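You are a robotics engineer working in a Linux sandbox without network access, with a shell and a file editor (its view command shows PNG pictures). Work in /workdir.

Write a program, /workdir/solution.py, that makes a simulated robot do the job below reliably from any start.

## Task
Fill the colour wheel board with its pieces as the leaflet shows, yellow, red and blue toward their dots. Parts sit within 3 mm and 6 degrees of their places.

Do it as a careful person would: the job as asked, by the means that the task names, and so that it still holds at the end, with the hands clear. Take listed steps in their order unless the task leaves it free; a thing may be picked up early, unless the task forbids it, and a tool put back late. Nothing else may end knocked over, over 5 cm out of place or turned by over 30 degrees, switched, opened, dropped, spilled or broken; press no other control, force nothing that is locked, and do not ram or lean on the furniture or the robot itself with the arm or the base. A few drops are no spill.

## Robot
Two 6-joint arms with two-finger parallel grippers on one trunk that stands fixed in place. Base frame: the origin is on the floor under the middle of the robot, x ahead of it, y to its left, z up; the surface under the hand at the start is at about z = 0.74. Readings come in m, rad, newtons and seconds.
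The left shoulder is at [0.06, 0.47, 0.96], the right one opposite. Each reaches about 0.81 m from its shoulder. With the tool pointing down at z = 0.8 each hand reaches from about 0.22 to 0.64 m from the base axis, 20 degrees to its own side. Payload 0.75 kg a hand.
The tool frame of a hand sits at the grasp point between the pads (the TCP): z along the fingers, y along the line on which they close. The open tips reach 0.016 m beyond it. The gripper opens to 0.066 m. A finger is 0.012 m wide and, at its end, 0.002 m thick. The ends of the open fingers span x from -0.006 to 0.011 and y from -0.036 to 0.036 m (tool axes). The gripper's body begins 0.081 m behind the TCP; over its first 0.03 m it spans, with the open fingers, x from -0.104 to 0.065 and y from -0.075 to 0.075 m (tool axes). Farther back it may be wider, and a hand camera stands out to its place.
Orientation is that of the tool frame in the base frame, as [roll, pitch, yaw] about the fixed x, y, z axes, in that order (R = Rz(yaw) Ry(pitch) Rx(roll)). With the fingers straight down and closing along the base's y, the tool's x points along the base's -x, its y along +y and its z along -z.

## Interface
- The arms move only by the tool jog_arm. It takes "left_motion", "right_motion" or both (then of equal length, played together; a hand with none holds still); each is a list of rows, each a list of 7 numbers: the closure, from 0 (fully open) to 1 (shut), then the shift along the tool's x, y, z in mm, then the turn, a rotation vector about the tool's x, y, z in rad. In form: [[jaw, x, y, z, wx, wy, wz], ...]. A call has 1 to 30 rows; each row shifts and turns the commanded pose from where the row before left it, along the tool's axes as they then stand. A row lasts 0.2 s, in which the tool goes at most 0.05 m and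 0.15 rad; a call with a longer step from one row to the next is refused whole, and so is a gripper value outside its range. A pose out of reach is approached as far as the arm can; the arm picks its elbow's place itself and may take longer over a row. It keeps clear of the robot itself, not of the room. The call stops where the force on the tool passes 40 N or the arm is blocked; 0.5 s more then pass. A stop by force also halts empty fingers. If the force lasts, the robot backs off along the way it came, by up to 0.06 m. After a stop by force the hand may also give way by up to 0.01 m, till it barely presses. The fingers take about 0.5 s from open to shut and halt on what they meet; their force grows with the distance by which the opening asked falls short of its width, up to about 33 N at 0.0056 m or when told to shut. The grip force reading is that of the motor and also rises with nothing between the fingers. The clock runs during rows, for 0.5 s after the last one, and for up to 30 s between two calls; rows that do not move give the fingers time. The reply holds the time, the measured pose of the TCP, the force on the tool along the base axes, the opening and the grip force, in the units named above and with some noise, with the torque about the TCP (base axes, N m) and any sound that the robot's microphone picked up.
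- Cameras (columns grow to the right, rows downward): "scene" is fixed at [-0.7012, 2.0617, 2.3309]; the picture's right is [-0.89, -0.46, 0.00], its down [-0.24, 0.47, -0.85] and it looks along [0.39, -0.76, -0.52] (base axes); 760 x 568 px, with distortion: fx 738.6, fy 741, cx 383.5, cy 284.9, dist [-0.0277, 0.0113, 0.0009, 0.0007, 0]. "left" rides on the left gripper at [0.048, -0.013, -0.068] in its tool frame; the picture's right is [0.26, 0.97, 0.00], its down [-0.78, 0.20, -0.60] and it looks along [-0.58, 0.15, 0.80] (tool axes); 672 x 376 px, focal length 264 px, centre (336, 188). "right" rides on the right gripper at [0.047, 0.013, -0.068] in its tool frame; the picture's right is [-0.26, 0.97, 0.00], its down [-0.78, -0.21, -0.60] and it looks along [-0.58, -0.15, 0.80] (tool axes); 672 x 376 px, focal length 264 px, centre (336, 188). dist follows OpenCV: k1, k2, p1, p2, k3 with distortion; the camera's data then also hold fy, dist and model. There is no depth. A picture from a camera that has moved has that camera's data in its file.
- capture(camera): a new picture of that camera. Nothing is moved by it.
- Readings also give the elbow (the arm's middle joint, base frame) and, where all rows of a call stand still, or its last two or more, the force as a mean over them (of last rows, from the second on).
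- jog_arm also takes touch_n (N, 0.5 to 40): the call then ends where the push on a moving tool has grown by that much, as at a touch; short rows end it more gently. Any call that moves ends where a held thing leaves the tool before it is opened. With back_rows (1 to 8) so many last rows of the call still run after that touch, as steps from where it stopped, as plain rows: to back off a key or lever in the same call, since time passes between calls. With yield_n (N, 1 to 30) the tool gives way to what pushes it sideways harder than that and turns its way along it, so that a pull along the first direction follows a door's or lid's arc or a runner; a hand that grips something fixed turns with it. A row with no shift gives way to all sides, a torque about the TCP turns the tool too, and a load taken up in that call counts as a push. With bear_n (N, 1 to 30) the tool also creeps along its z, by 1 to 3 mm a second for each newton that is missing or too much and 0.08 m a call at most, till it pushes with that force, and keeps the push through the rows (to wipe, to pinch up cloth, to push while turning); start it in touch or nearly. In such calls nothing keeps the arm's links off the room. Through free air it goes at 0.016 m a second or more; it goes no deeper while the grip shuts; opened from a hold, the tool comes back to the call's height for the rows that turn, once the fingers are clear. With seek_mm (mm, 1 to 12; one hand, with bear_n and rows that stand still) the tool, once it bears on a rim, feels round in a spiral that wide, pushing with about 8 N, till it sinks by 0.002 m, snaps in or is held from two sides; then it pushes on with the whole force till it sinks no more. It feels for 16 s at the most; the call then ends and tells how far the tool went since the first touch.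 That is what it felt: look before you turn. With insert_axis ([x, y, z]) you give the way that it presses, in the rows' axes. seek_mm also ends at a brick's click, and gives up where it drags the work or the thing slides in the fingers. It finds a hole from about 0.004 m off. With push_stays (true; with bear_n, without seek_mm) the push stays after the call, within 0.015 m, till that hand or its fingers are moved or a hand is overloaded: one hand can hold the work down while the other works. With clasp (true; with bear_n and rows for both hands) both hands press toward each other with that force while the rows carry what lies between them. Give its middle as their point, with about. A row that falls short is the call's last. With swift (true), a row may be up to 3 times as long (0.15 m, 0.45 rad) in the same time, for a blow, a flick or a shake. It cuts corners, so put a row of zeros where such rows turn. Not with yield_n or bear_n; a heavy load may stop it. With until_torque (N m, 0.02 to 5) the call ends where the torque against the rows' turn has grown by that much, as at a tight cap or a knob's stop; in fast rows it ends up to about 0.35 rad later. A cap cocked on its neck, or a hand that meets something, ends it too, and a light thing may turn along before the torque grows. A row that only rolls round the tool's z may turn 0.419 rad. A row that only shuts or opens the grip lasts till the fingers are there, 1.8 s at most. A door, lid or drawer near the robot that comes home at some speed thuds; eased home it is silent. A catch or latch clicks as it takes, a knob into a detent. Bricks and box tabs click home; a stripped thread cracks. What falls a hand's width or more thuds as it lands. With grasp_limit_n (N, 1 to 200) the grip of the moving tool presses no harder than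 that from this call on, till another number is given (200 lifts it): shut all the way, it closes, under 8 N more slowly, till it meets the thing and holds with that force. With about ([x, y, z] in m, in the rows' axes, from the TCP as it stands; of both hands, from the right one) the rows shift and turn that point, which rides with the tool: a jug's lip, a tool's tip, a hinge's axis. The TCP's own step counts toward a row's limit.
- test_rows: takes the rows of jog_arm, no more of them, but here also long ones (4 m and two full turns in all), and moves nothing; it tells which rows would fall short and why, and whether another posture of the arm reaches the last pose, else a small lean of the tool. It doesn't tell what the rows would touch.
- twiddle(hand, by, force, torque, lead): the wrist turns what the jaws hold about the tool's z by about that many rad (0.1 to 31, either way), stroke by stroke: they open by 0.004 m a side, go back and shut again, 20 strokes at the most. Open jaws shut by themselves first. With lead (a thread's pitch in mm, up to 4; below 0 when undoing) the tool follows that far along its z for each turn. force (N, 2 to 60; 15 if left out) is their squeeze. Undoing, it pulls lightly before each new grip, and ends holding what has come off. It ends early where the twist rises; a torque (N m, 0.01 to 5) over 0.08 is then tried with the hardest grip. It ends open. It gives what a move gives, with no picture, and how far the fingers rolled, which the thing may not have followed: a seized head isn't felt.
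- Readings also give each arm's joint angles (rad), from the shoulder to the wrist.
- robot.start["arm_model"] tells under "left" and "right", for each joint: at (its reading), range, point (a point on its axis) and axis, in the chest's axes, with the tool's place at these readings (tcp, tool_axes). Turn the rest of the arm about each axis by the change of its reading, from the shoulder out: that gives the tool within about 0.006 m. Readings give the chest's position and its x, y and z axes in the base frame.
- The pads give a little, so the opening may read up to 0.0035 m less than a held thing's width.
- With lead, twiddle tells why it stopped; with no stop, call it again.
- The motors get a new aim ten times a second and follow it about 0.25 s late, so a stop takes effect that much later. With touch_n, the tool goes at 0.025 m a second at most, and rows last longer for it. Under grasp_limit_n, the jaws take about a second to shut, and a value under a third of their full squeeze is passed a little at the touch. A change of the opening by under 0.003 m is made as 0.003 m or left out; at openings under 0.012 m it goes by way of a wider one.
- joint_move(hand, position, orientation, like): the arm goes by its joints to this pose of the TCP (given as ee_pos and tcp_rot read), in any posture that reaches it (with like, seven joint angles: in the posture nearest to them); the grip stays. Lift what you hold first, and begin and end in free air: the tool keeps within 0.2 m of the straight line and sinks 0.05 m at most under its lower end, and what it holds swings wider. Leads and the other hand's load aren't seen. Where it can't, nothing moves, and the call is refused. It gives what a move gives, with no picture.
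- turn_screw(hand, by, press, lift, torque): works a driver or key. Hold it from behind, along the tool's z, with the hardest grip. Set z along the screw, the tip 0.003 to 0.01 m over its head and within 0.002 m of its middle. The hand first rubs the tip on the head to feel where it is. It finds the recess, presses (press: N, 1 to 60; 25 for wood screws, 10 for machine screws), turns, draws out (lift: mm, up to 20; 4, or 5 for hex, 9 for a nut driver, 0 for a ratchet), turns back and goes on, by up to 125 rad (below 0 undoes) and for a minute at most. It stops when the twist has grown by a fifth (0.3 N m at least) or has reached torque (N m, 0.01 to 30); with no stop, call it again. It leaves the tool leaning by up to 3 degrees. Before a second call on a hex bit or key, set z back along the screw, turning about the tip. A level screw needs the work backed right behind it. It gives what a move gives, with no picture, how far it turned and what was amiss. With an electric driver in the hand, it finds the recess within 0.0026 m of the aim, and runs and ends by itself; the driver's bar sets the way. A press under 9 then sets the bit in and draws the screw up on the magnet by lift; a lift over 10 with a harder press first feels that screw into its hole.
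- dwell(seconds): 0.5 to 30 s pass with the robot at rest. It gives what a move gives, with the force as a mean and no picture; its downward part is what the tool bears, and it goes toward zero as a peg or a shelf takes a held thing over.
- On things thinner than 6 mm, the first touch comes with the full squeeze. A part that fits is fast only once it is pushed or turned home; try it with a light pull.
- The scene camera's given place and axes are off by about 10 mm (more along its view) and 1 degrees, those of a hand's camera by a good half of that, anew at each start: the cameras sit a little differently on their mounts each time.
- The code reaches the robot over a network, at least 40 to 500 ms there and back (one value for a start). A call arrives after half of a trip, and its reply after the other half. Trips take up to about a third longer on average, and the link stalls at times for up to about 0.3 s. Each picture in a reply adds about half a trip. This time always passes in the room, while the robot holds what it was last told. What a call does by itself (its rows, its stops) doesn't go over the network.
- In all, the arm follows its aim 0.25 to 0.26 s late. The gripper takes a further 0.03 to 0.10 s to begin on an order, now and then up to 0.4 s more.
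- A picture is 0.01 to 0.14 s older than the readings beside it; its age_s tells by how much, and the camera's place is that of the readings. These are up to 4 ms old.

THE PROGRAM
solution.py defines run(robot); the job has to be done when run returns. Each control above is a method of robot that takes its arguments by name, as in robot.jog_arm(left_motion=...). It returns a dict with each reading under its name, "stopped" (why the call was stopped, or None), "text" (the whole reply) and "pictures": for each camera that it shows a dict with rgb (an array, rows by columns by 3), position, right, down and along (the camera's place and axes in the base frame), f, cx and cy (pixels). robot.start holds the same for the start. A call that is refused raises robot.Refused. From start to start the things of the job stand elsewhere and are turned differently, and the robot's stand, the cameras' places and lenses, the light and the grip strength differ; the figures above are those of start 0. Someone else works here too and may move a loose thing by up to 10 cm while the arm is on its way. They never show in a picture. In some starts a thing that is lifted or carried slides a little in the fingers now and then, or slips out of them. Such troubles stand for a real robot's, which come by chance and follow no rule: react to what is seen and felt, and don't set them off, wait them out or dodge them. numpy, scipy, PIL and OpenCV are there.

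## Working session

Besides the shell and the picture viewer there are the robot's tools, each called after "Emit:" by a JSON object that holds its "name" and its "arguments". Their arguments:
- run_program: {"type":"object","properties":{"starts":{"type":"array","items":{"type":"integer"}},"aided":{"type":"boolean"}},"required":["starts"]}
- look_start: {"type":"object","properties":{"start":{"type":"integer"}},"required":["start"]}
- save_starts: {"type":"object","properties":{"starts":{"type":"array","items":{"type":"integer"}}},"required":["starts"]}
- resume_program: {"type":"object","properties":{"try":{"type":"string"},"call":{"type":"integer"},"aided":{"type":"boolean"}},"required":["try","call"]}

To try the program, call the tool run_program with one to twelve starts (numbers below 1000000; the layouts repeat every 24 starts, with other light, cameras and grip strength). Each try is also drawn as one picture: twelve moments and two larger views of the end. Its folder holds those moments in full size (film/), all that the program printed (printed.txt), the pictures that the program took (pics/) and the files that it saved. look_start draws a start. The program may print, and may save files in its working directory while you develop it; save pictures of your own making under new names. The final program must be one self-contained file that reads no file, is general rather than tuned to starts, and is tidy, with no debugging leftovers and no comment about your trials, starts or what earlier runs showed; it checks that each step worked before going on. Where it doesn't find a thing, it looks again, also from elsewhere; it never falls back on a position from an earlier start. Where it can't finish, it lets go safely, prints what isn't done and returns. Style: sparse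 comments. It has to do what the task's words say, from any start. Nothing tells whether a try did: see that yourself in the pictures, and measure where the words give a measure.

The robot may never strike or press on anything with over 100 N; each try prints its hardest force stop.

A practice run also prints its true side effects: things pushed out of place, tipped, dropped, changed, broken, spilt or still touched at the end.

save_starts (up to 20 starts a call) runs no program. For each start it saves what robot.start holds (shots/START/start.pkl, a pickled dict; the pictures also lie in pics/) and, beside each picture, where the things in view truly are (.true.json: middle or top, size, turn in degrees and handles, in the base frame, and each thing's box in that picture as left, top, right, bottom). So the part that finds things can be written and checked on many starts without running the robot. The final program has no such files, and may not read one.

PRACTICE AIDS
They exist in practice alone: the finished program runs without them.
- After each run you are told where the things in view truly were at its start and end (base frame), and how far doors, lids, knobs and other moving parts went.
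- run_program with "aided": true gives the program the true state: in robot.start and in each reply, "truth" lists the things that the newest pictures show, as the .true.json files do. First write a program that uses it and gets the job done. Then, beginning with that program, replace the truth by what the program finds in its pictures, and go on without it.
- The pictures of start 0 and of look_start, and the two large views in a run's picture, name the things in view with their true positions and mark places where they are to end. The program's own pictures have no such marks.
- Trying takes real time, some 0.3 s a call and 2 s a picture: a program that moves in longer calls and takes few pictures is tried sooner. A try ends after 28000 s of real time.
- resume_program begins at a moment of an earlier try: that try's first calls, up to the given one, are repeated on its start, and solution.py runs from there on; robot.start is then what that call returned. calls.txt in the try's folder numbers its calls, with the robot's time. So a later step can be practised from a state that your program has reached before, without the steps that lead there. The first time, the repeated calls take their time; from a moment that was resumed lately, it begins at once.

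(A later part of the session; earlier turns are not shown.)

View /workdir/v/a.png

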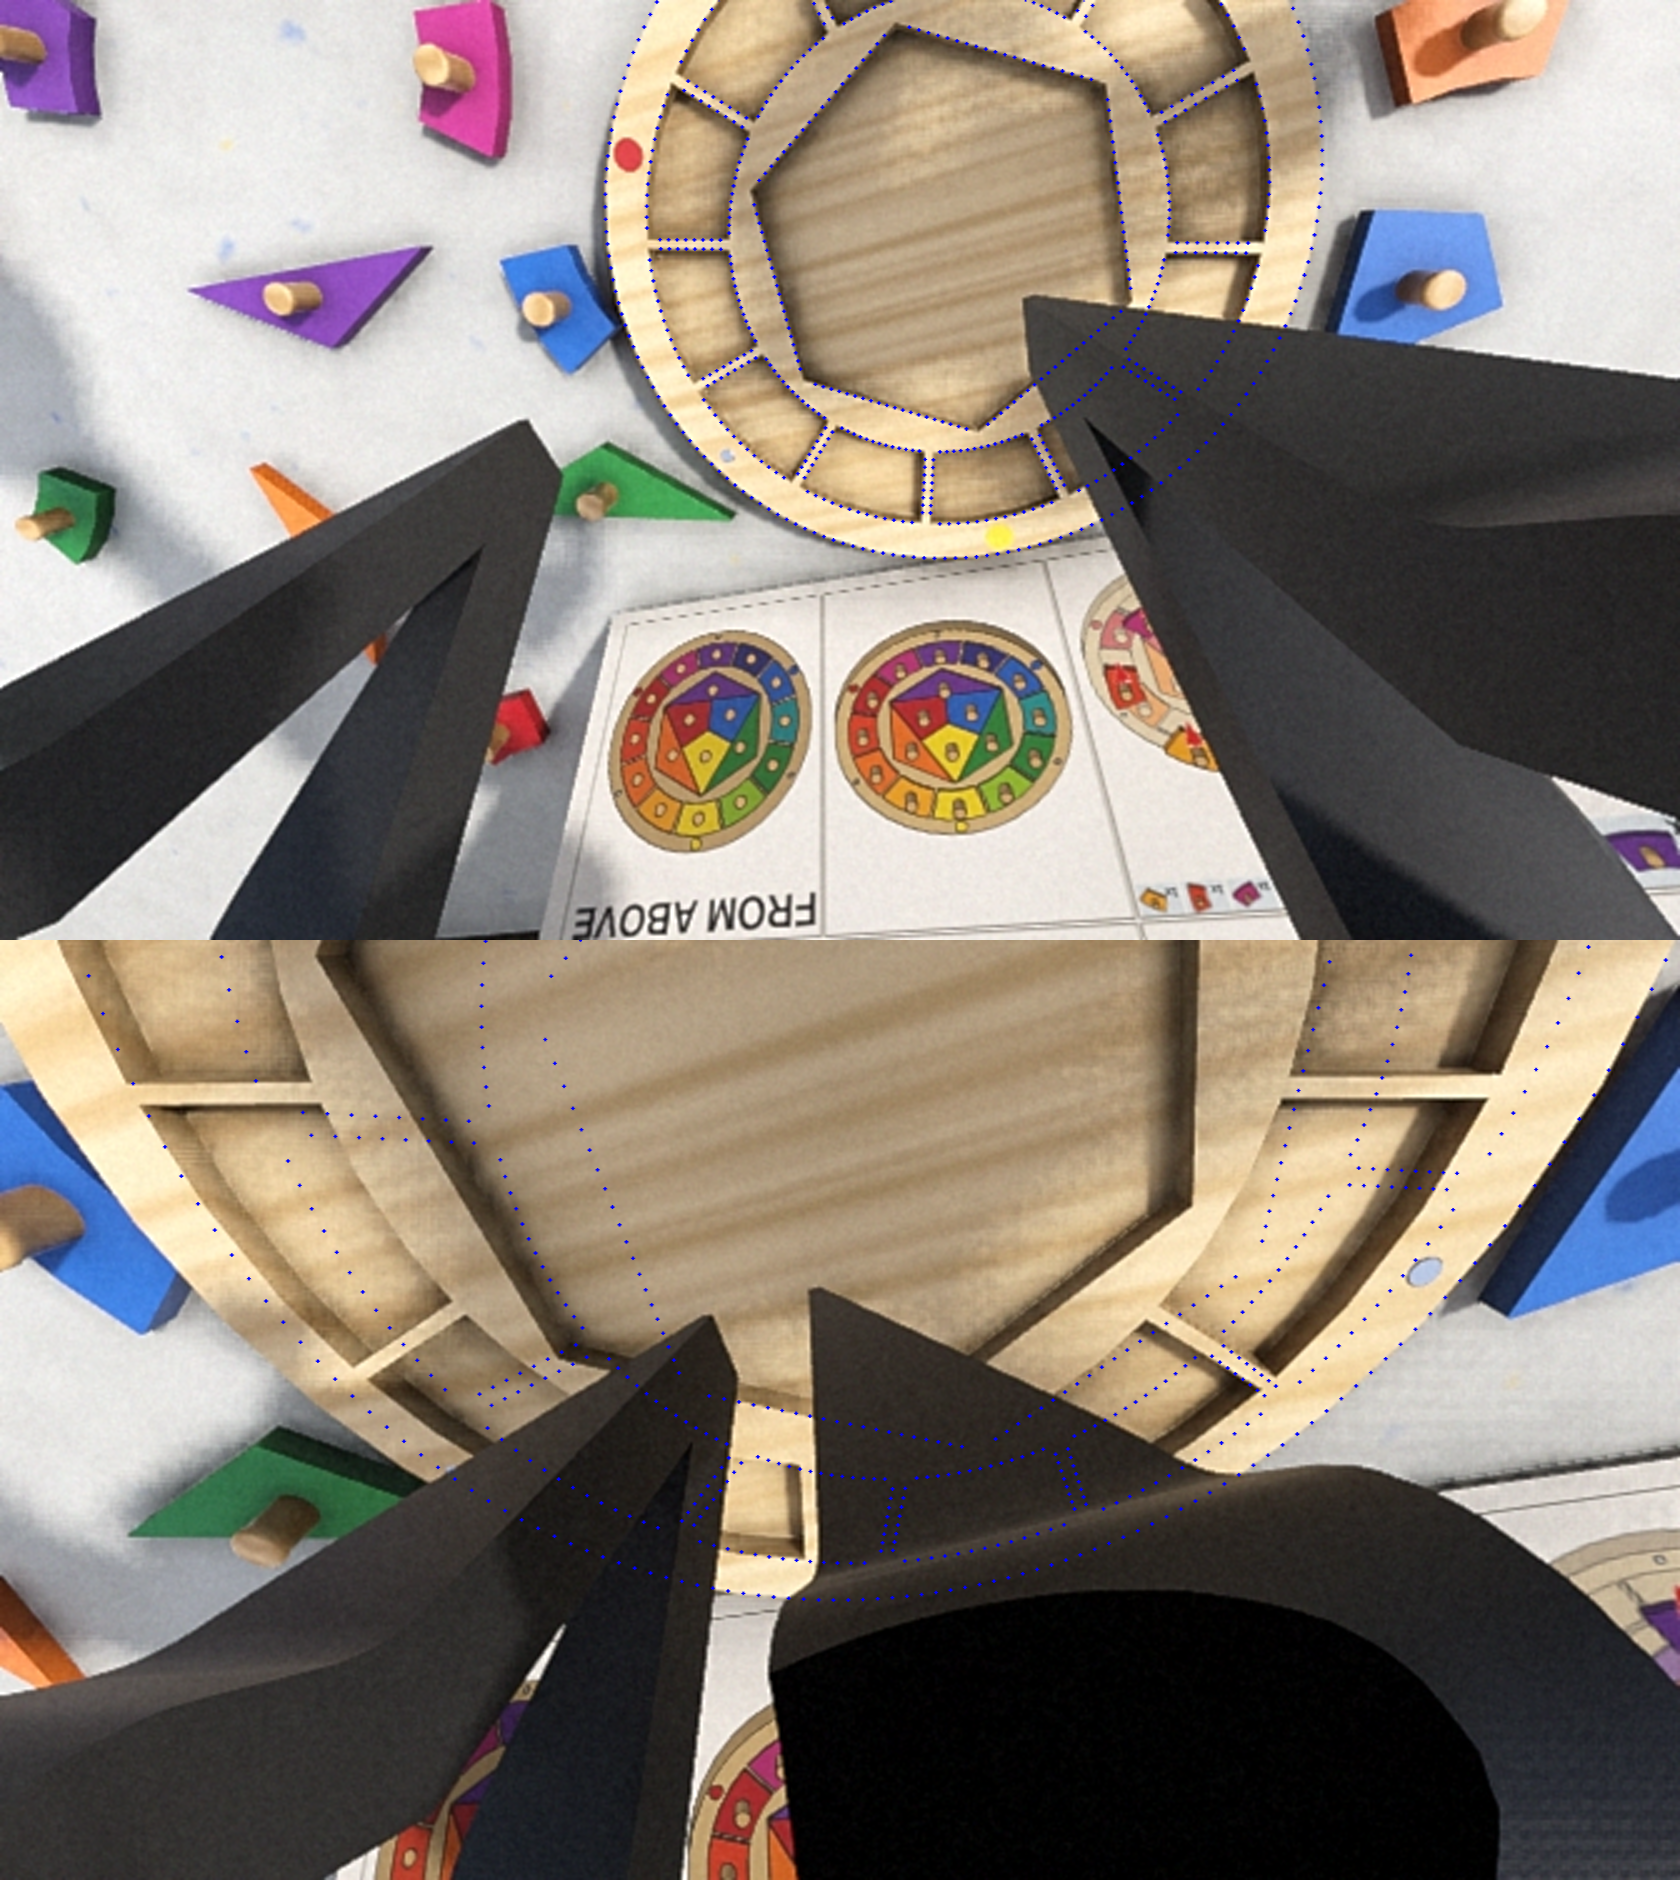

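```bash
cd /workdir; cat > dev/kin.py <<'E'
import numpy as np
from scipy.spatial.transform import Rotation as Rot
def rotv(v):
    a=np.linalg.norm(v)
    if a<1e-12: return np.eye(3)
    x,y,z=np.asarray(v)/a; K=np.array([[0,-z,y],[z,0,-x],[-y,x,0]])
    return np.eye(3)+np.sin(a)*K+(1-np.cos(a))*K@K
def logr(R): return Rot.from_matrix(R).as_rotvec()
def rpy(a): return Rot.from_euler('xyz',a).as_matrix()
class Kin:
    def __init__(s,start,h):
        m=start['arm_model'][h]; ax=np.array(m['axis'],float); s.idx=[i for i in range(len(ax)) if np.linalg.norm(ax[i])>.5]
        C=np.array(start['chest axes'],float).T; c=np.array(start['chest position'],float)
        s.ax=ax[s.idx]@C.T; s.ax/=np.linalg.norm(s.ax,axis=1)[:,None]
        s.pt=np.array(m['point'])[s.idx]@C.T+c; s.q0=np.array(m['at'])[s.idx]; s.rng=np.array(m['range'])[s.idx]
        s.p0=C@np.array(m['tcp'])+c; s.R0=Rot.from_matrix(C@np.array(m['tool_axes']).T).as_matrix()
    def fk(s,q):
        R=np.eye(3);t=np.zeros(3);A=[];P=[]
        for a,p,d in zip(s.ax,s.pt,q-s.q0):
            A.append(R@a);P.append(R@p+t); Q=rotv(a*d); t=t+R@(p-Q@p); R=R@Q
        p=R@s.p0+t; A=np.array(A)
        return p,R@s.R0,np.vstack([np.cross(A,p-np.array(P)).T,A.T])
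    def ik(s,p,R,q):
        q=np.array(q,float)
        for _ in range(40):
            p1,R1,J=s.fk(q); e=np.r_[p-p1,logr(R@R1.T)]
            if np.abs(e).max()<1e-7: break
            d=np.linalg.solve(J.T@J+1e-7*np.eye(6),J.T@e); q+=d*min(1,.3/np.abs(d).max())
        return q
E
cat > dev/k1.py <<'E'
import sys;sys.path.insert(0,'dev')
from kin import *; import pickle
np.set_printoptions(suppress=True,linewidth=200,precision=4)
L=pickle.load(open('runs/004_start0/log.pkl','rb'))
k=Kin(L[0][1],'right'); print(k.R0,rpy(L[0][1]['right_tcp_rot']),k.p0)
for t,r in L:
    if t=='cap': continue
    q=np.array(r['right_joint angles'])[k.idx]; p=np.array(r['right_ee_pos']);R=rpy(r['right_tcp_rot'])
    p1,R1,J=k.fk(q); q2=k.ik(p,R,q)
    tau=J.T@np.r_[r['right_contact_force'],r['right_wrist_torque']]
    print(t,np.round((p1-p)*1000,1),q2,np.round(tau,2))
E
python3 dev/k1.py
```

```text
[[-1.     -0.0016 -0.0098]
 [-0.0016  1.     -0.0036]
 [ 0.0098 -0.0035 -0.9999]] [[-0.9999 -0.0016 -0.011 ]
 [-0.0016  1.     -0.0036]
 [ 0.011  -0.0036 -0.9999]] [ 0.414  -0.3327  1.0395]
start [ 0.   0.2 -0.5] [0.369  0.0766 1.5449 0.0009 1.5325 0.3667] [0.04 0.16 0.32 0.01 0.16 0.02]
go [ 0.2  0.3 -0.3] [0.369  0.0765 1.5445 0.0009 1.5328 0.3667] [ 0.12  0.08  0.13  0.05 -0.12  0.02]
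go [0.1 0.3 0.5] [ 0.707   0.6826  0.9096 -0.0037  1.5537  0.7049] [-0.15  1.61  3.81  0.01  2.91 -0.05]
go [0.4 0.2 0.7] [ 0.6754  0.8399  0.7142 -0.0038  1.5852  0.6731] [ 0.08  3.25  5.79 -0.02  4.53  0.03]
go [-0.1 -0.2 -0.2] [ 0.6719  0.8456  0.7033 -0.0014  1.5885  0.6716] [-0.16 -3.06 -3.28 -0.16 -1.76 -0.01]
go [ 0.  -0.3 -0.4] [0.6702 0.8451 0.7165 0.0036 1.5871 0.6692] [ 0.29 -2.32 -3.33  0.04 -2.28  0.01]
zero [ 0.2 -0.1 -0.2] [0.6697 0.8453 0.7178 0.0049 1.5872 0.6687] [ 0.53 -2.48 -3.32  0.13 -2.18  0.01]
zero [ 0.1 -0.1  0.2] [0.6701 0.8474 0.7151 0.0033 1.5889 0.6711] [ 0.23 -1.71 -2.66  0.06 -1.9   0.06]
zero [-0.1 -0.1 -0.1] [0.67   0.8461 0.7183 0.0033 1.5871 0.6709] [-0.27 -1.92 -2.51 -0.13 -1.6   0.06]
step [-0.1  0.1  0.2] [0.6696 0.8476 0.7216 0.0033 1.5887 0.6705] [-0.23 -3.2  -4.34 -0.11 -2.84  0.02]
step [0.3 0.3 0.4] [0.6697 0.8471 0.7232 0.0033 1.5876 0.6707] [ 0.46 -2.39 -3.71  0.11 -2.6   0.02]
step [0.4 0.2 0.7] [0.6698 0.8458 0.7377 0.004  1.5802 0.6706] [ 0.25 -2.75 -4.54  0.06 -3.32 -0.03]
step [ 0.2 -0.2 -0.2] [0.6719 0.8482 0.749  0.0045 1.5751 0.6714] [-0.37 -2.16 -5.   -0.2  -4.12 -0.05]
step [ 0.3 -0.1 -0.2] [0.6741 0.846  0.7602 0.0043 1.5689 0.6737] [ 0.13 -2.2  -5.56  0.   -4.7  -0.07]
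step [ 0.2 -0.2  0.6] [0.6741 0.8472 0.7637 0.0044 1.5692 0.6725] [ 0.34 -2.34 -5.94  0.09 -5.   -0.02]
step [ 0.3 -0.2  0.4] [0.6742 0.8467 0.764  0.0044 1.5694 0.6726] [ 0.09 -0.4  -2.92 -0.02 -2.89 -0.01]
step [ 0.3 -0.2  0. ] [0.6738 0.8463 0.7636 0.0051 1.5695 0.6722] [-0.54  1.67  0.75 -0.27 -0.14  0.  ]
step [ 0.1 -0.3 -0.9] [0.6742 0.8449 0.7512 0.004  1.5754 0.6739] [0.33 3.56 3.83 0.11 1.96 0.01]
step [ 0.3 -0.   0.4] [0.6735 0.8435 0.7454 0.0054 1.5764 0.6733] [0.23 3.48 4.31 0.05 2.55 0.04]
step [-0.2 -0.  -0.5] [0.6719 0.8425 0.7341 0.0049 1.5801 0.6718] [ 0.4   2.99  4.83  0.06  3.5  -0.01]
step [-0.1 -0.4 -0.9] [0.6705 0.8426 0.7238 0.0049 1.5838 0.6693] [1.09 3.72 5.71 0.34 4.07 0.01]
step [ 0.2 -0.3 -1. ] [0.6706 0.8407 0.7171 0.0049 1.5874 0.6706] [-0.33  3.38  6.07 -0.15  4.72  0.02]
step [0.4 0.1 0.5] [0.6703 0.8465 0.7058 0.0049 1.5928 0.6703] [-0.47  3.25  5.94 -0.23  4.72  0.01]
step [ 0.1 -0.3 -0.7] [0.6706 0.8474 0.7039 0.0049 1.5939 0.6706] [ 0.03  2.7   5.38 -0.03  4.4  -0.  ]
step [ 0.3  0.2 -0. ] [0.6722 0.854  0.6907 0.0049 1.6004 0.6701] [-0.08  3.35  6.   -0.04  4.79 -0.01]
step [ 0.1  0.3 -0. ] [0.6738 0.8618 0.6754 0.0049 1.608  0.6717] [ 0.09  3.99  6.27 -0.01  4.8  -0.03]
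step [ 0.1  0.1 -0.2] [0.6739 0.8632 0.6727 0.0049 1.6092 0.6719] [ 0.21  2.18  4.29  0.04  3.65 -0.03]
step [ 0.2 -0.1 -0.1] [0.6743 0.8635 0.6724 0.0049 1.6092 0.6723] [-0.52  1.39  3.19 -0.23  2.89  0.01]
step [ 0.3 -0.1 -0.5] [0.6746 0.8666 0.6743 0.0049 1.6093 0.6725] [-0.1  -2.69 -3.44 -0.08 -2.23 -0.02]
step [0.5 0.  0.2] [0.6743 0.866  0.6916 0.0054 1.6013 0.6732] [ 0.14 -2.57 -4.13  0.02 -3.09  0.  ]
step [ 0.2 -0.  -0. ] [0.6742 0.8645 0.6956 0.0053 1.5987 0.673 ] [ 0.25 -2.58 -3.98  0.07 -2.9   0.  ]
step [0.1 0.1 0.1] [0.6723 0.8647 0.7056 0.0041 1.5933 0.671 ] [-0.25 -2.24 -4.3  -0.09 -3.45  0.05]
step [ 0.4  0.4 -0. ] [0.6721 0.8643 0.7061 0.0041 1.5933 0.673 ] [ 0.21 -0.66 -1.7   0.02 -1.52 -0.02]
step [ 0.2  0.7 -0. ] [0.6715 0.8641 0.7065 0.004  1.5931 0.6702] [-0.14 -1.62 -2.83 -0.08 -2.18  0.06]
step [ 0.  -0.3 -0.5] [0.6704 0.8651 0.705  0.005  1.5916 0.6703] [ 0.55 -2.85 -4.58  0.18 -3.38  0.02]
step [ 0.2 -0.2 -0.1] [0.6705 0.867  0.7137 0.005  1.5873 0.6703] [ 0.4  -2.58 -4.9   0.12 -3.9  -0.01]
step [ 0.2 -0.  -0.3] [0.6701 0.8644 0.719  0.0053 1.5819 0.67  ] [ 0.53 -2.86 -5.01  0.19 -3.83  0.02]
step [ 0.2  0.2 -0.2] [0.6699 0.8645 0.721  0.0053 1.5797 0.6707] [ 0.36 -2.74 -4.68  0.14 -3.52  0.05]
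step [ 0.   0.6 -0.2] [0.6692 0.865  0.7251 0.0052 1.5751 0.669 ] [-0.07 -2.16 -4.56 -0.05 -3.72  0.02]
step [-0.3  0.4 -0.7] [0.669  0.8647 0.7262 0.0052 1.5745 0.6688] [ 0.16 -1.89 -3.73  0.05 -3.    0.03]
step [-0.2  0.5 -0.8] [0.669  0.8637 0.7276 0.0053 1.574  0.6698] [ 0.21 -0.92 -2.38  0.05 -2.16  0.04]
step [-0.4  0.3 -0.4] [0.669  0.8637 0.7273 0.0053 1.5743 0.6698] [-0.39  0.5  -0.31 -0.14 -0.78  0.03]
step [-0.4  0.5 -0.7] [0.6688 0.8631 0.7205 0.0053 1.5817 0.6697] [-0.21  3.16  3.42 -0.09  1.84  0.03]
step [-0.1 -0.1  0.1] [0.6679 0.862  0.7211 0.0052 1.5821 0.6688] [0.28 2.84 3.74 0.1  2.37 0.06]
step [ 0.3 -0.  -0.2] [0.6688 0.8601 0.717  0.004  1.5866 0.6696] [-0.06  3.33  4.31 -0.05  2.76  0.04]
go [-0.2  0.2 -0.2] [0.6697 0.8713 0.8787 0.0021 1.4063 0.6703] [-0.55 -1.58 -5.28 -0.12 -4.36  0.04]
go [-0.   0.4 -0.6] [ 0.7342  0.8645  1.0127 -0.0024  1.2702  0.7349] [ 0.13 -1.54 -5.45  0.07 -4.1  -0.01]
go [ 0.1 -0.2 -0.5] [ 0.8693  0.4891  1.3229 -0.4428  1.0295  1.044 ] [ 1.54 -0.42 -4.44 -0.22 -3.11 -0.  ]
go [-0.2  0.6 -0.4] [ 0.7252  0.617   1.0476 -0.3614  1.0913  0.8323] [-0.52  2.45  5.45  0.52  3.61 -0.  ]
go [-0.4  0.4 -0.1] [0.6519 1.034  0.2727 0.1869 2.0571 0.723 ] [ 0.98 -0.01  0.95  0.23  1.68  0.04]
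go [ 0.1 -0.1 -0.1] [ 0.7299  0.6514  0.9961 -0.001   1.512  -0.8322] [ 0.07 -1.84 -5.3   0.06 -3.86  0.02]
```

```bash
cd /workdir; cat dev/kin.py > solution.py; cat >> solution.py <<'E'
import pickle
np.set_printoptions(suppress=True,linewidth=200,precision=4)
LOG=[]
def down(yaw,pitch=0): return rotv([0,0,yaw])@rotv([0,pitch,0])@np.diag([-1.,1,-1])
def run(robot):
    S={'r':robot.start}
    K={h:Kin(robot.start,h) for h in('left','right')}
    C={h:(K[h].p0.copy(),K[h].R0.copy()) for h in K}
    Q={h:K[h].q0.copy() for h in K}
    def rec(tag,h,r):
        S['r']=r; LOG.append((tag,h,Q[h].copy(),{k:v for k,v in r.items() if k!='text'})); return r
    def go(h,p,R,jaw=0,tag='go',hold=0):
        p0,R0=C[h]; p=np.array(p,float)
        rv=logr(R0.T@R)
        n=int(max(1,np.ceil(np.linalg.norm(p-p0)/0.03),np.ceil(np.linalg.norm(rv)/0.14)))
        rows=[];Rk=R0
        for k in range(n):
            rows.append([jaw,*(Rk.T@(p-p0)/n*1000),*(rv/n)]); Rk=Rk@rotv(rv/n)
            Q[h]=K[h].ik(p0+(p-p0)*(k+1)/n,Rk,Q[h])
        rows+=[[jaw,0,0,0,0,0,0]]*hold
        C[h]=(p,R)
        r=rec(tag,h,robot.jog_arm(**{h+'_motion':[[float(x) for x in w] for w in rows]}))
        q=np.array(r[h+'_joint angles'])[K[h].idx]
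        print(tag,h,n,Q[h],'q-cmd',np.round((q-Q[h])*1000),np.round((np.array(r[h+'_ee_pos'])-p)*1000,1),r['stopped'],r[h+'_contact_force'],r['time'])
    def goq(h,q,**k):
        p,R,_=K[h].fk(q); go(h,p,R,**k)
    def cap(h,tag=''):
        r=robot.capture(camera=h); LOG.append(('cap'+tag,h,Q[h].copy(),dict(r)))
    rec('start','right',robot.start)
    go('left',[0.35,0.25,1.0],down(0))
    h='right'
    go(h,[0.42,-0.11,0.90],down(0),.8)
    go(h,[0.42,-0.11,0.84],down(0),.8); cap(h)
    q0=Q[h].copy()
    for j in range(6):
        for k in [1,2,3,4,5,6,5,4,3,2,1,0,-1,-2,-3,-4,-5,-6,-3,0]:
            q=q0.copy(); q[j]+=k*.006
            goq(h,q,jaw=.8,tag=f'j{j}_{k}')
            if k in(6,0,-6): cap(h,f'j{j}_{k}')
    for p,y,t in [((.40,-.11,.85),.6,0),((.44,-.15,.85),1.2,0),((.46,-.12,.84),1.8,0),((.48,-.09,.85),2.4,0),((.48,-.09,.84),3.0,0),((.46,-.06,.85),2,0),((.42,-.08,.85),0,0),((.45,-.05,.85),-.8,0),((.46,-.04,.85),-1.6,0),((.40,-.1,.9),0,.3),((.38,-.1,.85),0,-.3)]:
        go(h,C[h][0]+[0,0,.02],C[h][1],.8)
        if abs(y-np.arctan2(-C[h][1][1,0],-C[h][1][0,0]))>1.9: go(h,C[h][0],down(1.),.8)
        go(h,p,down(y,t),.8); cap(h,'pose')
    for c in [(.428,-.258),(.402,-.368),(.339,-.263)]:
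        go(h,[*C[h][0][:2],.88],down(0),0)
        go(h,[c[0]+.02,c[1],.86],down(0,.2),0); cap(h,'piece')
        go(h,[c[0]+.01,c[1],.82],down(0),0); cap(h,'piece')
        go(h,[c[0],c[1]+.01,.82],down(1.5),0); cap(h,'piece')
    go(h,[.35,-.3,1.0],down(0),0)
    h='left'
    for c in [(.519,.2),(.476,.3),(.413,.196)]:
        go(h,[c[0]+.02,c[1],.88],down(0,.2),0); cap(h,'piece')
        go(h,[c[0]+.01,c[1],.82],down(0),0); cap(h,'piece')
        go(h,[c[0],c[1]-.01,.82],down(-1.5),0); cap(h,'piece')
    go(h,[.42,.0,.9],down(-1,.2),0); cap(h,'pose')
    go(h,[.44,-.06,.85],down(-1,0),.8); cap(h,'pose')
    go(h,[.42,-.09,.85],down(0,0),.8); cap(h,'pose')
    go(h,[.45,-.09,.85],down(-2,0),.8); cap(h,'pose')
    pickle.dump(LOG,open('log.pkl','wb'))
E
```

```text
(no output)
```

Emit:
{"name": "run_program", "arguments": {"starts": [0], "aided": true}}

```text
start 0: the program ran to its end; ended at 252 s after 230 calls; force stops 0; side effects: none; picture: runs/005_start0/film.png
truly, at the start (base frame, m): yellow segment middle [0.341, 0.282, 0.752], turned 23.0 degrees; amber segment middle [0.29, 0.178, 0.753], turned 89.0 degrees; orange segment middle [0.425, 0.08, 0.752], turned 87.0 degrees; vermilion segment middle [0.315, -0.532, 0.753], turned 128.0 degrees; red segment middle [0.633, -0.383, 0.752], turned 105.0 degrees; magenta segment middle [0.339, -0.263, 0.753], turned -25.0 degrees; violet segment middle [0.281, -0.434, 0.752], turned 145.0 degrees; indigo segment middle [0.316, 0.343, 0.753], turned 170.0 degrees; blue segment middle [0.428, -0.258, 0.752], turned -168.0 degrees; turquoise segment middle [0.413, 0.196, 0.753], turned -111.0 degrees; green segment middle [0.462, -0.567, 0.752], turned -51.0 degrees; lime segment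 middle [0.331, 0.029, 0.753], turned 31.0 degrees; yellow kite middle [0.519, 0.2, 0.752], turned -87.0 degrees; red kite middle [0.476, 0.3, 0.752], turned 103.0 degrees; blue kite middle [0.506, 0.057, 0.752], turned -137.0 degrees; orange triangle middle [0.519, -0.424, 0.752], turned 4.0 degrees
truly, at the end (base frame, m): yellow segment middle [0.341, 0.282, 0.752], turned 23.0 degrees; amber segment middle [0.29, 0.178, 0.753], turned 89.0 degrees; orange segment middle [0.425, 0.08, 0.752], turned 87.0 degrees; vermilion segment middle [0.315, -0.532, 0.753], turned 128.0 degrees; red segment middle [0.633, -0.383, 0.752], turned 105.0 degrees; magenta segment middle [0.314, -0.217, 0.753], turned -25.0 degrees; violet segment middle [0.281, -0.434, 0.752], turned 145.0 degrees; indigo segment middle [0.316, 0.343, 0.753], turned 170.0 degrees; blue segment middle [0.428, -0.258, 0.752], turned -168.0 degrees; turquoise segment middle [0.413, 0.196, 0.753], turned -111.0 degrees; green segment middle [0.462, -0.567, 0.752], turned -51.0 degrees; lime segment middle [0.331, 0.029, 0.753], turned 31.0 degrees; yellow kite middle [0.519, 0.2, 0.752], turned -87.0 degrees; red kite middle [0.476, 0.3, 0.752], turned 103.0 degrees; blue kite middle [0.506, 0.057, 0.752], turned -137.0 degrees; orange triangle middle [0.519, -0.424, 0.752], turned 4.0 degrees
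-2.6 -2.7 -6.7] None [-2.9, -1.4, -8.1] 206.1
go right 4 [0.5483 0.317  1.8586 0.1146 1.1405 0.4906] q-cmd [ -9. -13.   9. -14.  -2.  -8.] [ 1.2 -5.7  2.5] None [-9.9, -6.2, -1.1] 207.9
go right 2 [0.6212 0.2872 2.0634 0.0006 0.7917 0.6201] q-cmd [-14.  20. -12.  -3.  14. -14.] [ 2.4 -4.6 -4.2] None [9.0, 6.0, -3.6] 209.6
go right 11 [ 0.6613  0.2823  2.0715 -0.0008  0.7883 -0.8388] q-cmd [-8. 11. -4. -9.  8.  3.] [ 1.3 -4.8 -3.1] None [9.7, 7.2, -3.4] 213.2
go right 11 [ 0.5298 -0.0556  1.8378  0.0004  1.3601  0.5291] q-cmd [ -1.  14.   9.  -5.   3. -12.] [-1.4 -2.5 -6.8] None [-1.3, 0.2, -6.2] 216.7
go left 8 [0.4802 1.0014 0.5551 0.0939 1.7627 0.489 ] q-cmd [  3. -25.  35.   4. -12.  -0.] [-3.8 -1.1  4.1] None [-19.7, 10.4, -0.9] 219.2
go left 3 [0.5226 0.8154 1.1041 0.0003 1.2227 0.5215] q-cmd [ -5.  37. -13.  17.  13.  -7.] [ -3.5   1.2 -15.3] None [18.2, -10.1, -3.8] 221.0
go left 11 [ 0.5481  0.8017  1.1304 -0.0007  1.2099 -0.9526] q-cmd [ -2.  36. -11.  13.   6.   7.] [ -3.4   0.6 -16.2] None [16.7, -9.8, -3.9] 224.5
go left 11 [0.3435 0.6107 1.2851 0.0678 1.4353 0.3271] q-cmd [  1.  33.  -9.  11.  -4. -15.] [ -0.3  -2.2 -13.3] None [15.6, -5.8, -3.8] 228.0
go left 3 [0.38   0.5511 1.6004 0.0003 0.9907 0.3789] q-cmd [ -6.  28.  -7.  21.   6. -16.] [ -3.    0.3 -11.5] None [12.8, -4.4, -4.3] 229.9
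go left 11 [ 0.4088  0.5361  1.6279 -0.0008  0.9779 -1.0917] q-cmd [ -4.  29. -10.  15.   5.  -4.] [ -1.9   0.1 -10.8] None [13.5, -5.5, -4.0] 233.4
go left 11 [0.5864 0.5773 1.3442 0.1123 1.3891 0.5558] q-cmd [ -5. -13.  14.   3.  -7. -11.] [-0.6  2.3  2.7] None [-11.5, 7.9, -0.7] 236.9
go left 3 [0.6468 0.5405 1.6197 0.0005 0.9818 0.6456] q-cmd [ -3.  21.   0.  19.   4. -11.] [-4.2  0.7 -9.4] None [12.7, -8.8, -6.1] 238.8
go left 11 [ 0.6779  0.5357  1.6286 -0.0007  0.9777 -0.8226] q-cmd [-3. 23. -1.  8. -1.  4.] [ -2.5   2.  -10.1] None [6.4, -5.0, -5.7] 242.3
go left 7 [ 0.9226  1.2246  0.0713 -0.0159  2.0457 -0.0835] q-cmd [ -40.  -98.  201.   -8. -149. -141.] [ -0.4  39.1 -10.8] None [-7.2, 9.2, 0.6] 245.1
go left 3 [ 0.949   1.2995  0.0713 -0.0001  1.7718 -0.0519] q-cmd [ -62. -150.  163.  -21.  113. -166.] [-18.6  92.4  35.8] None [-1.1, 1.0, 2.6] 247.1
go left 8 [0.9995 1.3024 0.0713 0.0005 1.7683 0.9969] q-cmd [ -77. -152.  168.  -19.  110. -620.] [-14.  109.4  33.7] None [-0.9, 1.9, 2.3] 249.5
go left 15 [ 0.9628  1.3056  0.0713 -0.0006  1.7651 -1.0334] q-cmd [ -40. -163.  255.  -16.   66. 1213.] [-46.4 111.8  12.9] None [4.7, -6.9, -2.7] 251.5
```

```bash
cd /workdir; cut -c1-170 runs/005_start0/printed.txt | awk '{$2="";$3="";print}' | sed 's/\[[^]]*\] q-cmd//' | head -165
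```

```text
go    [ 5. 13. 7. 3. -9. 8.] [-1.4 -2.4 -6.5] None [10.1, -7.8, 2.0] 1.9
go    [ 2. -9. 17. -4. -2. 1.] [-2.9 -2.6 -0.2] None [-10.6, -10.8, -2.0] 4.5
go    [ 2. -4. -12. -4. 15. 1.] [1.2 1.4 6.3] None [2.7, 2.8, 4.0] 6.0
j0_1    [ -0. -3. -12. -6. 11. 5.] [2.2 0.3 4.8] None [-2.2, -1.7, 2.3] 7.5
j0_2    [ 1. -3. -9. -10. 6. 7.] [2. 0.4 3.8] None [2.2, 2.2, 3.3] 8.5
j0_3    [ 2. -1. -7. -11. 4. 8.] [2.1 0.1 3. ] None [-6.8, -5.7, 1.0] 9.5
j0_4    [ 1. -1. -9. -11. 6. 10.] [2. 0.2 2.7] None [2.3, 0.8, 2.6] 10.5
j0_5    [-3. -1. -7. -8. 6. 7.] [ 2.9 -1.1 2.5] None [-4.0, -4.3, 0.3] 11.5
j0_6    [ -1. 1. -9. -11. 8. 7.] [ 2.7 -1. 2.3] None [3.4, 3.7, 2.2] 12.5
j0_5    [ 5. 1. -7. -11. 6. 7.] [0.5 0.7 2. ] None [3.1, 3.7, 2.5] 14.0
j0_4    [ 3. 1. -5. -11. 6. 7.] [0.9 0.3 1.8] None [2.7, 2.9, 2.0] 15.1
j0_3    [ 5. 1. -4. -10. 1. 5.] [0.1 0.6 1. ] None [5.4, 5.6, 1.9] 16.1
j0_2    [ 6. 1. -2. -10. -1. 5.] [-0.6 1. 0.4] None [5.1, 5.1, 1.8] 17.2
j0_1    [ 5. 1. 0. -8. -1. 5.] [-0.1 0.4 0.2] None [2.3, 1.4, 1.6] 18.2
j0_0    [ 2. 1. 0. -8. -1. 5.] [ 0.1 -0.1 0.2] None [2.1, 2.3, 2.0] 19.2
j0_-1    [ 3. 1. 0. -11. -1. 7.] [ 0. -0.4 0.1] None [-2.6, -2.5, 0.1] 20.7
j0_-2    [ 4. 1. 2. -8. -1. 3.] [-0.2 -0.2 -0.2] None [-1.0, -0.1, 1.4] 21.7
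j0_-3    [ 4. 1. 2. -8. -1. 3.] [-0.5 0.4 -0.1] None [-5.9, -6.9, 0.8] 22.8
j0_-4    [ 2. 1. 2. -6. -1. 3.] [ 0.1 -0.3 -0.1] None [-4.1, -2.6, 0.9] 23.8
j0_-5    [ 4. 1. 0. -10. -1. 5.] [-0.2 -0.1 -0.2] None [-8.1, -7.0, 0.0] 24.8
j0_-6    [ 1. 1. 0. -8. -1. 5.] [ 0.4 -0.5 -0.1] None [-4.6, -5.1, 0.0] 25.8
j0_-3    [-4. 1. 0. -6. 1. 1.] [ 2.3 -2.3 -0.2] None [-6.2, -5.5, 1.1] 27.3
j0_0    [ -3. 1. -2. -10. 1. 5.] [ 2.1 -2.1 -0.2] None [-0.7, -1.4, 1.5] 28.3
j1_1    [ -1. -3. -2. -10. -5. 7.] [ 2.9 -0.7 2.7] None [3.9, 3.6, 4.0] 29.8
j1_2    [ -0. -2. 0. -10. 2. 7.] [ 1.6 -1.6 1.8] None [-9.9, -10.7, 0.1] 30.8
j1_3    [ -0. -7. -2. -10. 1. 7.] [ 2.3 -0.7 3.6] None [-1.9, -1.5, 4.1] 31.9
j1_4    [ -0. -7. -2. -11. -1. 7.] [ 2.6 -0.8 4.2] None [-2.6, -2.5, 3.2] 32.9
j1_5    [-0. -5. -2. -8. 1. 7.] [ 1.6 -0.2 2.4] None [-5.1, -4.8, 1.8] 33.9
j1_6    [-0. -7. -2. -8. 1. 7.] [ 2. -0.1 3.9] None [0.1, -0.2, 3.9] 34.9
j1_5    [-0. 1. 0. -8. -1. 7.] [ 1.3 -0.9 0.6] None [-6.1, -6.5, 0.6] 36.4
j1_4    [-0. 7. -2. -6. 2. -0.] [ 0.3 -1.7 -2.3] None [-5.6, -5.6, -0.1] 37.4
j1_3    [-1. 13. -2. -6. 4. -0.] [-0.2 -2.4 -5.3] None [-9.1, -8.1, -1.9] 38.4
j1_2    [-0. 19. -4. -8. 4. -0.] [-0.5 -2.9 -8. ] None [-6.1, -4.9, -1.5] 39.5
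j1_1    [ -0. 25. -5. -10. 8. -0.] [ -0.7 -3.9 -10.6] None [5.0, 3.6, -2.6] 40.5
j1_0    [ -0. 29. -5. -10. 6. 1.] [ -1.3 -4.1 -13.5] None [3.5, 2.5, -3.6] 41.5
j1_-1    [ -0. 35. -5. -10. 6. 1.] [ -1.6 -4.1 -15.9] None [8.0, 8.1, -3.5] 43.0
j1_-2    [ -0. 36. -5. -10. 8. 1.] [ -1.6 -4.4 -16.7] None [2.5, 4.1, -6.2] 44.0
j1_-3    [ -0. 36. -5. -10. 8. 1.] [ -1.8 -4.2 -16.8] None [4.5, 4.7, -4.9] 45.0
j1_-4    [ -0. 39. -5. -10. 8. 1.] [ -1.7 -4.4 -18. ] None [5.1, 5.2, -5.1] 46.1
j1_-5    [ -0. 36. -5. -10. 6. 1.] [ -1.1 -3.9 -16.4] None [7.8, 9.2, -2.9] 47.1
j1_-6    [ -0. 39. -5. -10. 6. 1.] [ -1.2 -3.8 -17.7] None [2.2, 2.1, -5.6] 48.1
j1_-3    [ -0. 19. -5. -10. 6. 1.] [ 0.4 -2.5 -8.1] None [-1.3, 0.7, -2.0] 49.6
j1_0    [ -1. 1. -5. -10. 6. -0.] [ 2.3 -1.7 1.2] None [-3.5, -2.0, 2.1] 50.6
j2_1    [ -3. 3. -11. -10. 4. -0.] [ 3.8 -0.5 2.3] None [-1.8, -2.3, 1.1] 52.1
j2_2    [ -1. 3. -7. -10. 4. -0.] [ 2.8 -1.7 0.7] None [5.9, 5.3, 2.7] 53.1
j2_3    [ -3. 3. -10. -6. 2. -0.] [3.4 0.1 1.7] None [4.1, 3.4, 1.5] 54.1
j2_4    [-3. 3. -5. -8. 2. -0.] [ 2.2 -1.1 0.2] None [6.3, 6.0, 2.5] 55.2
j2_5    [-3. 3. -9. -8. 4. -0.] [ 3.2 -0.6 1.5] None [-0.4, -0.9, 0.2] 56.2
j2_6    [-3. 3. -3. -8. 2. -0.] [ 2.2 -1.8 -0.6] None [6.4, 6.1, 2.0] 57.2
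j2_5    [-3. 3. 5. -8. 1. -0.] [ 0.5 -3.5 -2.6] None [-1.0, -1.5, 0.6] 58.7
j2_4    [-1. 3. 2. -8. 4. -0.] [ 0.4 -3.6 -2.1] None [-6.5, -7.7, -1.0] 59.8
j2_3    [-1. 3. -1. -8. 9. -0.] [ 0.5 -3.5 -1. ] None [-9.9, -11.1, -0.8] 60.8
j2_2    [ -1. 3. 0. -10. 8. -0.] [ 0.4 -3.7 -1.6] None [-2.4, -3.1, 1.4] 61.9
j2_1    [ -1. 3. 2. -10. 9. -0.] [-0.3 -4.3 -2.2] None [-9.8, -9.5, -1.8] 62.9
j2_0    [ -1. 3. 8. -10. 8. 1.] [-1.1 -5. -3.5] None [-7.9, -8.9, -2.2] 63.9
j2_-1    [ -1. 3. 4. -11. 8. 3.] [-0.8 -4. -2.9] None [-8.8, -9.4, -1.9] 65.4
j2_-2    [ -0. 3. 8. -11. 8. 5.] [-2.3 -4.4 -3.7] None [-7.9, -7.3, -0.6] 66.4
j2_-3    [-0. 3. 9. -6. 8. 5.] [-2.8 -4. -3.9] None [-7.3, -8.4, -1.0] 67.4
j2_-4    [-0. 3. 6. -8. 8. 3.] [-2. -3.5 -3.2] None [-9.6, -8.7, -1.8] 68.5
j2_-5    [-0. 3. 9. -8. 8. 5.] [-2.5 -4.4 -3.9] None [-6.5, -4.9, -1.3] 69.5
j2_-6    [ -0. 3. 1. -10. 9. 3.] [-1.3 -3. -1.8] None [-6.7, -7.4, -1.0] 70.5
j2_-3    [ -0. 3. -10. -6. 8. 3.] [1.2 0.2 1. ] None [3.1, 3.7, 1.3] 72.0
j2_0    [ -0. 4. -12. -6. 8. 3.] [1.8 0.8 1.7] None [5.6, 4.9, 0.9] 73.0
j3_1    [ -0. 4. -9. -12. 8. 3.] [ 2. -0.8 0.7] None [6.8, 6.6, 1.8] 74.5
j3_2    [ -0. 4. -9. -16. 8. 3.] [ 2.5 -1.6 0.5] None [5.0, 4.7, 0.6] 75.5
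j3_3    [ -0. 4. -2. -12. 6. 3.] [ 0.8 -2.2 -1.3] None [7.3, 8.1, 1.9] 76.5
j3_4    [ -0. 4. 0. -15. 4. 5.] [ 1.1 -2.7 -1.6] None [-2.6, -1.5, 0.0] 77.5
j3_5    [ -0. 4. 0. -14. 4. 1.] [ 0.9 -2.6 -1.7] None [-4.1, -2.7, 0.3] 78.5
j3_6    [-0. 4. 0. -9. 9. 1.] [-0.1 -3. -1.6] None [-8.5, -7.7, -2.5] 79.5
j3_5    [-0. 4. -2. -3. 9. 1.] [-0.5 -2. -1.3] None [-2.1, -1.1, -0.1] 81.2
j3_4    [-1. 4. -4. -4. 11. 1.] [-0.6 -2.1 -1.1] None [-9.0, -9.9, -2.3] 82.2
j3_3    [-1. 4. -4. -5. 13. 3.] [-0.6 -2.3 -0.8] None [-8.7, -9.7, -1.5] 83.2
j3_2    [-1. 4. -5. -6. 13. 5.] [-0.1 -2.2 -0.7] None [-4.4, -3.9, 0.1] 84.3
j3_1    [-1. 4. -5. -7. 13. 3.] [ 0.1 -2.5 -0.7] None [-2.9, -3.1, 0.7] 85.3
j3_0    [-1. 4. -5. -8. 11. 3.] [ 0.7 -2.2 -0.6] None [1.0, 0.7, 0.9] 86.5
j3_-1    [-1. 4. -5. -9. 8. 7.] [ 0.7 -1.8 -0.9] None [1.1, 0.3, 1.0] 88.0
j3_-2    [ -1. 4. -5. -10. 8. 5.] [ 0.7 -2. -0.6] None [-3.6, -3.1, 0.6] 89.1
j3_-3    [-1. 4. -5. -4. 8. 5.] [-0. -1.3 -0.7] None [-5.3, -4.9, -1.4] 90.1
j3_-4    [-1. 4. -5. -5. 8. 1.] [ 0.5 -1.4 -0.6] None [-1.5, -1.0, 0.8] 91.2
j3_-5    [-1. 4. -5. -6. 8. 1.] [ 0.5 -1.5 -0.8] None [3.5, 4.5, 1.3] 92.2
j3_-6    [-1. 4. -5. -5. 8. 1.] [ 0.6 -1.7 -0.9] None [5.2, 4.6, 1.3] 93.2
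j3_-3    [ -1. 4. -4. -14. 8. 3.] [ 1.5 -3. -0.9] None [-3.9, -2.9, -0.3] 94.7
j3_0    [ -1. 4. -4. -11. 8. 3.] [ 1.5 -2.4 -0.9] None [-0.6, -0.3, 0.4] 95.7
j4_1    [ -1. 4. -4. -10. 2. 3.] [ 2. -1.4 -1. ] None [4.7, 4.2, 0.6] 97.2
j4_2    [-3. 4. -4. -6. 3. -0.] [ 1.6 -1.9 -1.1] None [-4.6, -3.1, 0.1] 98.2
j4_3    [-3. 4. -4. -6. -2. -0.] [ 2.3 -1.3 -1.2] None [4.7, 6.7, -0.3] 99.3
j4_4    [ -3. 4. -2. -10. 5. -0.] [ 1.6 -2.8 -1.8] None [-6.7, -8.2, -0.6] 100.3
j4_5    [ -3. 4. -4. -10. -0. -0.] [ 2.4 -1.9 -1.7] None [1.4, 0.5, -0.1] 101.3
j4_6    [-3. 4. -5. -4. 7. -0.] [ 1.2 -2.1 -0.8] None [-8.9, -8.7, -1.3] 102.3
j4_5    [-3. 4. -5. -4. 13. -0.] [ 0.7 -2.7 -0.6] None [0.0, 0.2, 0.4] 103.8
j4_4    [-3. 6. -5. -6. 8. -0.] [ 1.6 -2.3 -0.7] None [1.9, 2.9, 1.8] 104.8
j4_3    [-3. 6. -5. -6. 12. 1.] [ 0.6 -2.9 -0.6] None [-8.3, -7.3, 0.7] 105.9
j4_2    [-1. 6. -7. -6. 8. 1.] [ 1.5 -1.8 -0.9] None [2.2, 1.2, 1.2] 106.9
j4_1    [-1. 6. -5. -6. 10. 1.] [ 0.8 -2.5 -1. ] None [2.7, 3.8, 1.8] 107.9
j4_0    [-1. 6. -5. -8. 16. 1.] [ 0.1 -3.2 -1.1] None [-2.2, -2.8, 1.3] 108.9
j4_-1    [-1. 6. -5. -8. 12. 3.] [ 0.7 -2.6 -1.4] None [3.3, 1.2, 1.2] 110.4
j4_-2    [ -1. 6. -5. -10. 7. 3.] [ 1.5 -2. -1.3] None [7.3, 6.5, 2.2] 111.5
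j4_-3    [ -1. 6. -5. -10. 10. 3.] [ 0.9 -2.6 -1.5] None [3.9, 3.9, 1.6] 112.5
j4_-4    [ -1. 6. -4. -10. 5. 3.] [ 1.1 -2.5 -1.8] None [7.2, 7.1, 2.0] 113.5
j4_-5    [ -1. 6. -4. -10. 11. 3.] [ 0.3 -3.3 -2. ] None [3.2, 2.7, 1.8] 114.5
j4_-6    [ -1. 6. -2. -11. 5. 3.] [ 0.9 -2.9 -2.2] None [6.9, 6.1, 1.5] 115.6
j4_-3    [-1. 6. 2. -6. -8. 3.] [ 1.3 -1.4 -3. ] None [6.1, 6.9, 0.2] 117.1
j4_0    [-1. 6. 3. -8. 1. 3.] [ 0.2 -2.9 -3.7] None [-3.3, -3.0, -1.5] 118.1
j5_1    [-1. 6. 3. -8. 2. -3.] [ 0.2 -2.9 -3.6] None [-2.5, -2.3, -1.5] 119.6
j5_2    [-1. 6. 3. -8. 2. -4.] [ 0.2 -3. -3.6] None [4.3, 3.2, -0.9] 120.6
j5_3    [-1. 6. 3. -8. 2. -6.] [ 0.2 -3.1 -3.6] None [3.1, 2.9, 0.6] 121.7
j5_4    [-1. 6. 3. -8. 2. -5.] [ 0.2 -3.1 -3.7] None [2.3, 2.1, -0.2] 122.7
j5_5    [-1. 6. 3. -8. 2. -6.] [ 0.2 -3.1 -3.6] None [-4.0, -4.0, -1.3] 123.7
j5_6    [-1. 6. 3. -8. 2. -5.] [ 0.2 -3. -3.6] None [2.1, 1.8, 0.6] 124.7
j5_5    [-1. 6. 3. -8. 2. 1.] [ 0.1 -3. -3.6] None [1.7, 1.8, -1.0] 126.2
j5_4    [-1. 4. 3. -8. 2. 4.] [ 0.1 -3. -3.6] None [1.9, 2.2, -0.2] 127.2
j5_3    [-1. 4. 3. -8. 2. 4.] [ 0.1 -3. -3.6] None [-4.2, -4.4, 0.1] 128.2
j5_2    [-1. 4. 3. -8. 2. 5.] [ 0.1 -2.9 -3.5] None [2.3, 1.4, 0.5] 129.3
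j5_1    [-1. 4. 3. -8. 2. 4.] [ 0.1 -2.9 -3.5] None [3.6, 3.1, -0.1] 130.3
j5_0    [-1. 4. 3. -8. 2. 3.] [ 0.1 -3. -3.5] None [-1.9, -1.8, -0.6] 131.3
j5_-1    [-1. 4. 3. -8. 2. 4.] [ 0.2 -3. -3.4] None [-3.5, -3.3, -1.2] 132.8
j5_-2    [-1. 4. 3. -8. 2. 6.] [ 0.3 -2.9 -3.2] None [-2.5, -3.1, -1.2] 133.8
j5_-3    [-1. 4. 3. -8. 2. 4.] [-0.1 -2.8 -3.1] None [-1.5, -1.1, -0.1] 134.9
j5_-4    [-1. 4. 2. -8. 2. 4.] [ 0. -2.7 -3.1] None [-2.9, -2.9, -0.9] 135.9
j5_-5    [-1. 4. 2. -8. 2. 5.] [ 0. -2.6 -3. ] None [-2.4, -2.6, 0.7] 136.9
j5_-6    [-1. 4. 2. -8. 2. 6.] [ 0.1 -2.6 -3. ] None [3.2, 4.8, 0.1] 137.9
j5_-3    [-1. 4. 2. -8. 2. -7.] [ 0. -2.7 -3. ] None [1.0, 2.1, -0.2] 139.4
j5_0    [-1. 4. 2. -8. 2. -7.] [ 0.1 -2.7 -3. ] None [3.4, 3.6, -0.3] 140.5
go    [-1. 28. 13. -6. -3. -6.] [ -2.9 -6.1 -17.5] None [-2.9, -1.2, -6.2] 141.9
go    [-4. 31. -9. -7. 10. 3.] [ 0.4 -3.9 -12.4] None [12.2, 12.4, -2.6] 143.8
go    [-2. 32. 7. -5. -1. 2.] [ -1.6 -5.4 -17.1] None [-1.5, -2.6, -6.0] 145.2
go    [ 0. -3. -7. -7. 15. 5.] [ 0.3 -1.4 3.6] None [-7.2, -6.0, 1.2] 147.1
go    [ 0. 24. -5. -7. 11. 2.] [-1.3 -2.9 -9.7] None [-5.5, -3.9, -4.5] 148.6
go    [ -2. -11. 12. -8. 6. 9.] [-0.9 -4.2 2.8] None [-12.8, -12.0, -0.4] 150.4
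go    [-2. 14. 15. -8. -3. 4.] [ -2.3 -5.2 -11.1] None [-7.2, -6.3, -4.3] 151.9
go    [ -1. -14. 19. -8. -5. 9.] [-0.7 -3.1 1.8] None [-16.3, -15.4, -0.9] 153.7
go    [-1. 3. 11. -6. -3. -0.] [-0.9 -2.7 -4.7] None [-13.2, -11.3, -2.6] 155.2
go    [-1. -7. -6. -8. 11. 7.] [ 1.5 -1. 6.7] None [4.3, 3.1, 4.6] 157.1
go    [-1. 10. 15. -8. -2. -2.] [-2.4 -4.5 -9.4] None [-10.2, -8.2, -4.5] 158.7
go    [ -2. -9. 14. -8. -3. -10.] [ 0.5 -3.4 1.3] None [-13.5, -14.5, -1.1] 161.3
go    [-2. 4. 19. -8. -6. -8.] [-0.9 -4.1 -8.3] None [-12.9, -13.2, -3.5] 162.8
go    [ -2. 4. -7. -9. 12. -15.] [ 1.1 -2.2 0.4] None [-17.1, -16.9, -2.4] 165.2
go    [-3. 29. -2. -6. 7. -9.] [ -0.8 -5.4 -15.4] None [13.7, 14.2, -1.0] 167.7
go    [ -1. 28. 20. -6. -12. -4.] [ -2.8 -6.1 -20.6] None [-1.4, -1.6, -4.9] 169.1
go    [ -0. -14. 22. -6. -6. -8.] [-0.8 -2.5 2.3] None [-16.0, -17.7, -1.5] 171.2
go    [ -0. 0. 29. -6. -14. -7.] [-1.8 -3.7 -7.9] None [-11.8, -12.2, -3.7] 172.6
go    [ -1. -7. 11. -6. -3. -11.] [ 0.1 -2.1 1.5] None [-17.8, -18.8, -1.5] 174.7
go    [-1. -3. 2. -6. 3. -9.] [ 0.9 -2. 1.3] None [-17.0, -18.9, -2.7] 176.2
go    [ 3. 27. -1. -11. -4. 5.] [ -0.2 -1. -14. ] None [15.4, 14.1, -1.9] 179.4
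go    [ 3. 26. 22. -10. -9. -4.] [ -2.9 -3.8 -19.1] None [-2.8, -2.3, -6.2] 180.9
go    [ -5. 32. -12. 2. 17. -12.] [ 0.3 -4.4 -11.9] None [8.9, 11.5, -2.9] 182.7
go    [ -2. -13. 16. -11. -6. -4.] [ 0.4 -3.9 2.5] None [-9.1, -11.6, -1.1] 184.6
go    [ 4. -14. 2. -6. 6. 8.] [-1.3 0.5 5.9] None [-13.1, -5.6, 0.1] 186.7
go    [ -5. 18. -12. -3. 20. -6.] [-1.1 -3.6 -5.4] None [11.7, 6.9, -3.6] 188.5
go    [ -5. 23. -10. -6. 9. 6.] [ 0.3 -3.5 -7.3] None [8.8, 4.6, -4.6] 192.0
go    [ -3. 23. 7. -2. 2. -17.] [ -3.5 -3.8 -11.4] None [-1.8, -0.6, -7.2] 195.5
go    [-0. 12. -8. -1. -2. -5.] [ 1.8 -0.1 -3.2] None [10.5, 2.2, -2.7] 197.3
go    [-17. 18. -14. 7. 24. -23.] [-0.1 -4.9 -2.9] None [12.1, 2.4, -3.2] 199.1
go    [ -5. 14. -11. -2. 14. 1.] [ 0. -2.3 -2.7] None [10.5, 4.8, -4.2] 202.6
go    [-4. 16. 5. -2. 1. -8.] [-2.6 -2.7 -6.7] None [-2.9, -1.4, -8.1] 206.1
go    [ -9. -13. 9. -14. -2. -8.] [ 1.2 -5.7 2.5] None [-9.9, -6.2, -1.1] 207.9
go    [-14. 20. -12. -3. 14. -14.] [ 2.4 -4.6 -4.2] None [9.0, 6.0, -3.6] 209.6
go    [-8. 11. -4. -9. 8. 3.] [ 1.3 -4.8 -3.1] None [9.7, 7.2, -3.4] 213.2
go    [ -1. 14. 9. -5. 3. -12.] [-1.4 -2.5 -6.8] None [-1.3, 0.2, -6.2] 216.7
go    [ 3. -25. 35. 4. -12. -0.] [-3.8 -1.1 4.1] None [-19.7, 10.4, -0.9] 219.2
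go    [ -5. 37. -13. 17. 13. -7.] [ -3.5 1.2 -15.3] None [18.2, -10.1, -3.8] 221.0
go    [ -2. 36. -11. 13. 6. 7.] [ -3.4 0.6 -16.2] None [16.7, -9.8, -3.9] 224.5
go    [ 1. 33. -9. 11. -4. -15.] [ -0.3 -2.2 -13.3] None [15.6, -5.8, -3.8] 228.0
go    [ -6. 28. -7. 21. 6. -16.] [ -3. 0.3 -11.5] None [12.8, -4.4, -4.3] 229.9
go    [ -4. 29. -10. 15. 5. -4.] [ -1.9 0.1 -10.8] None [13.5, -5.5, -4.0] 233.4
```

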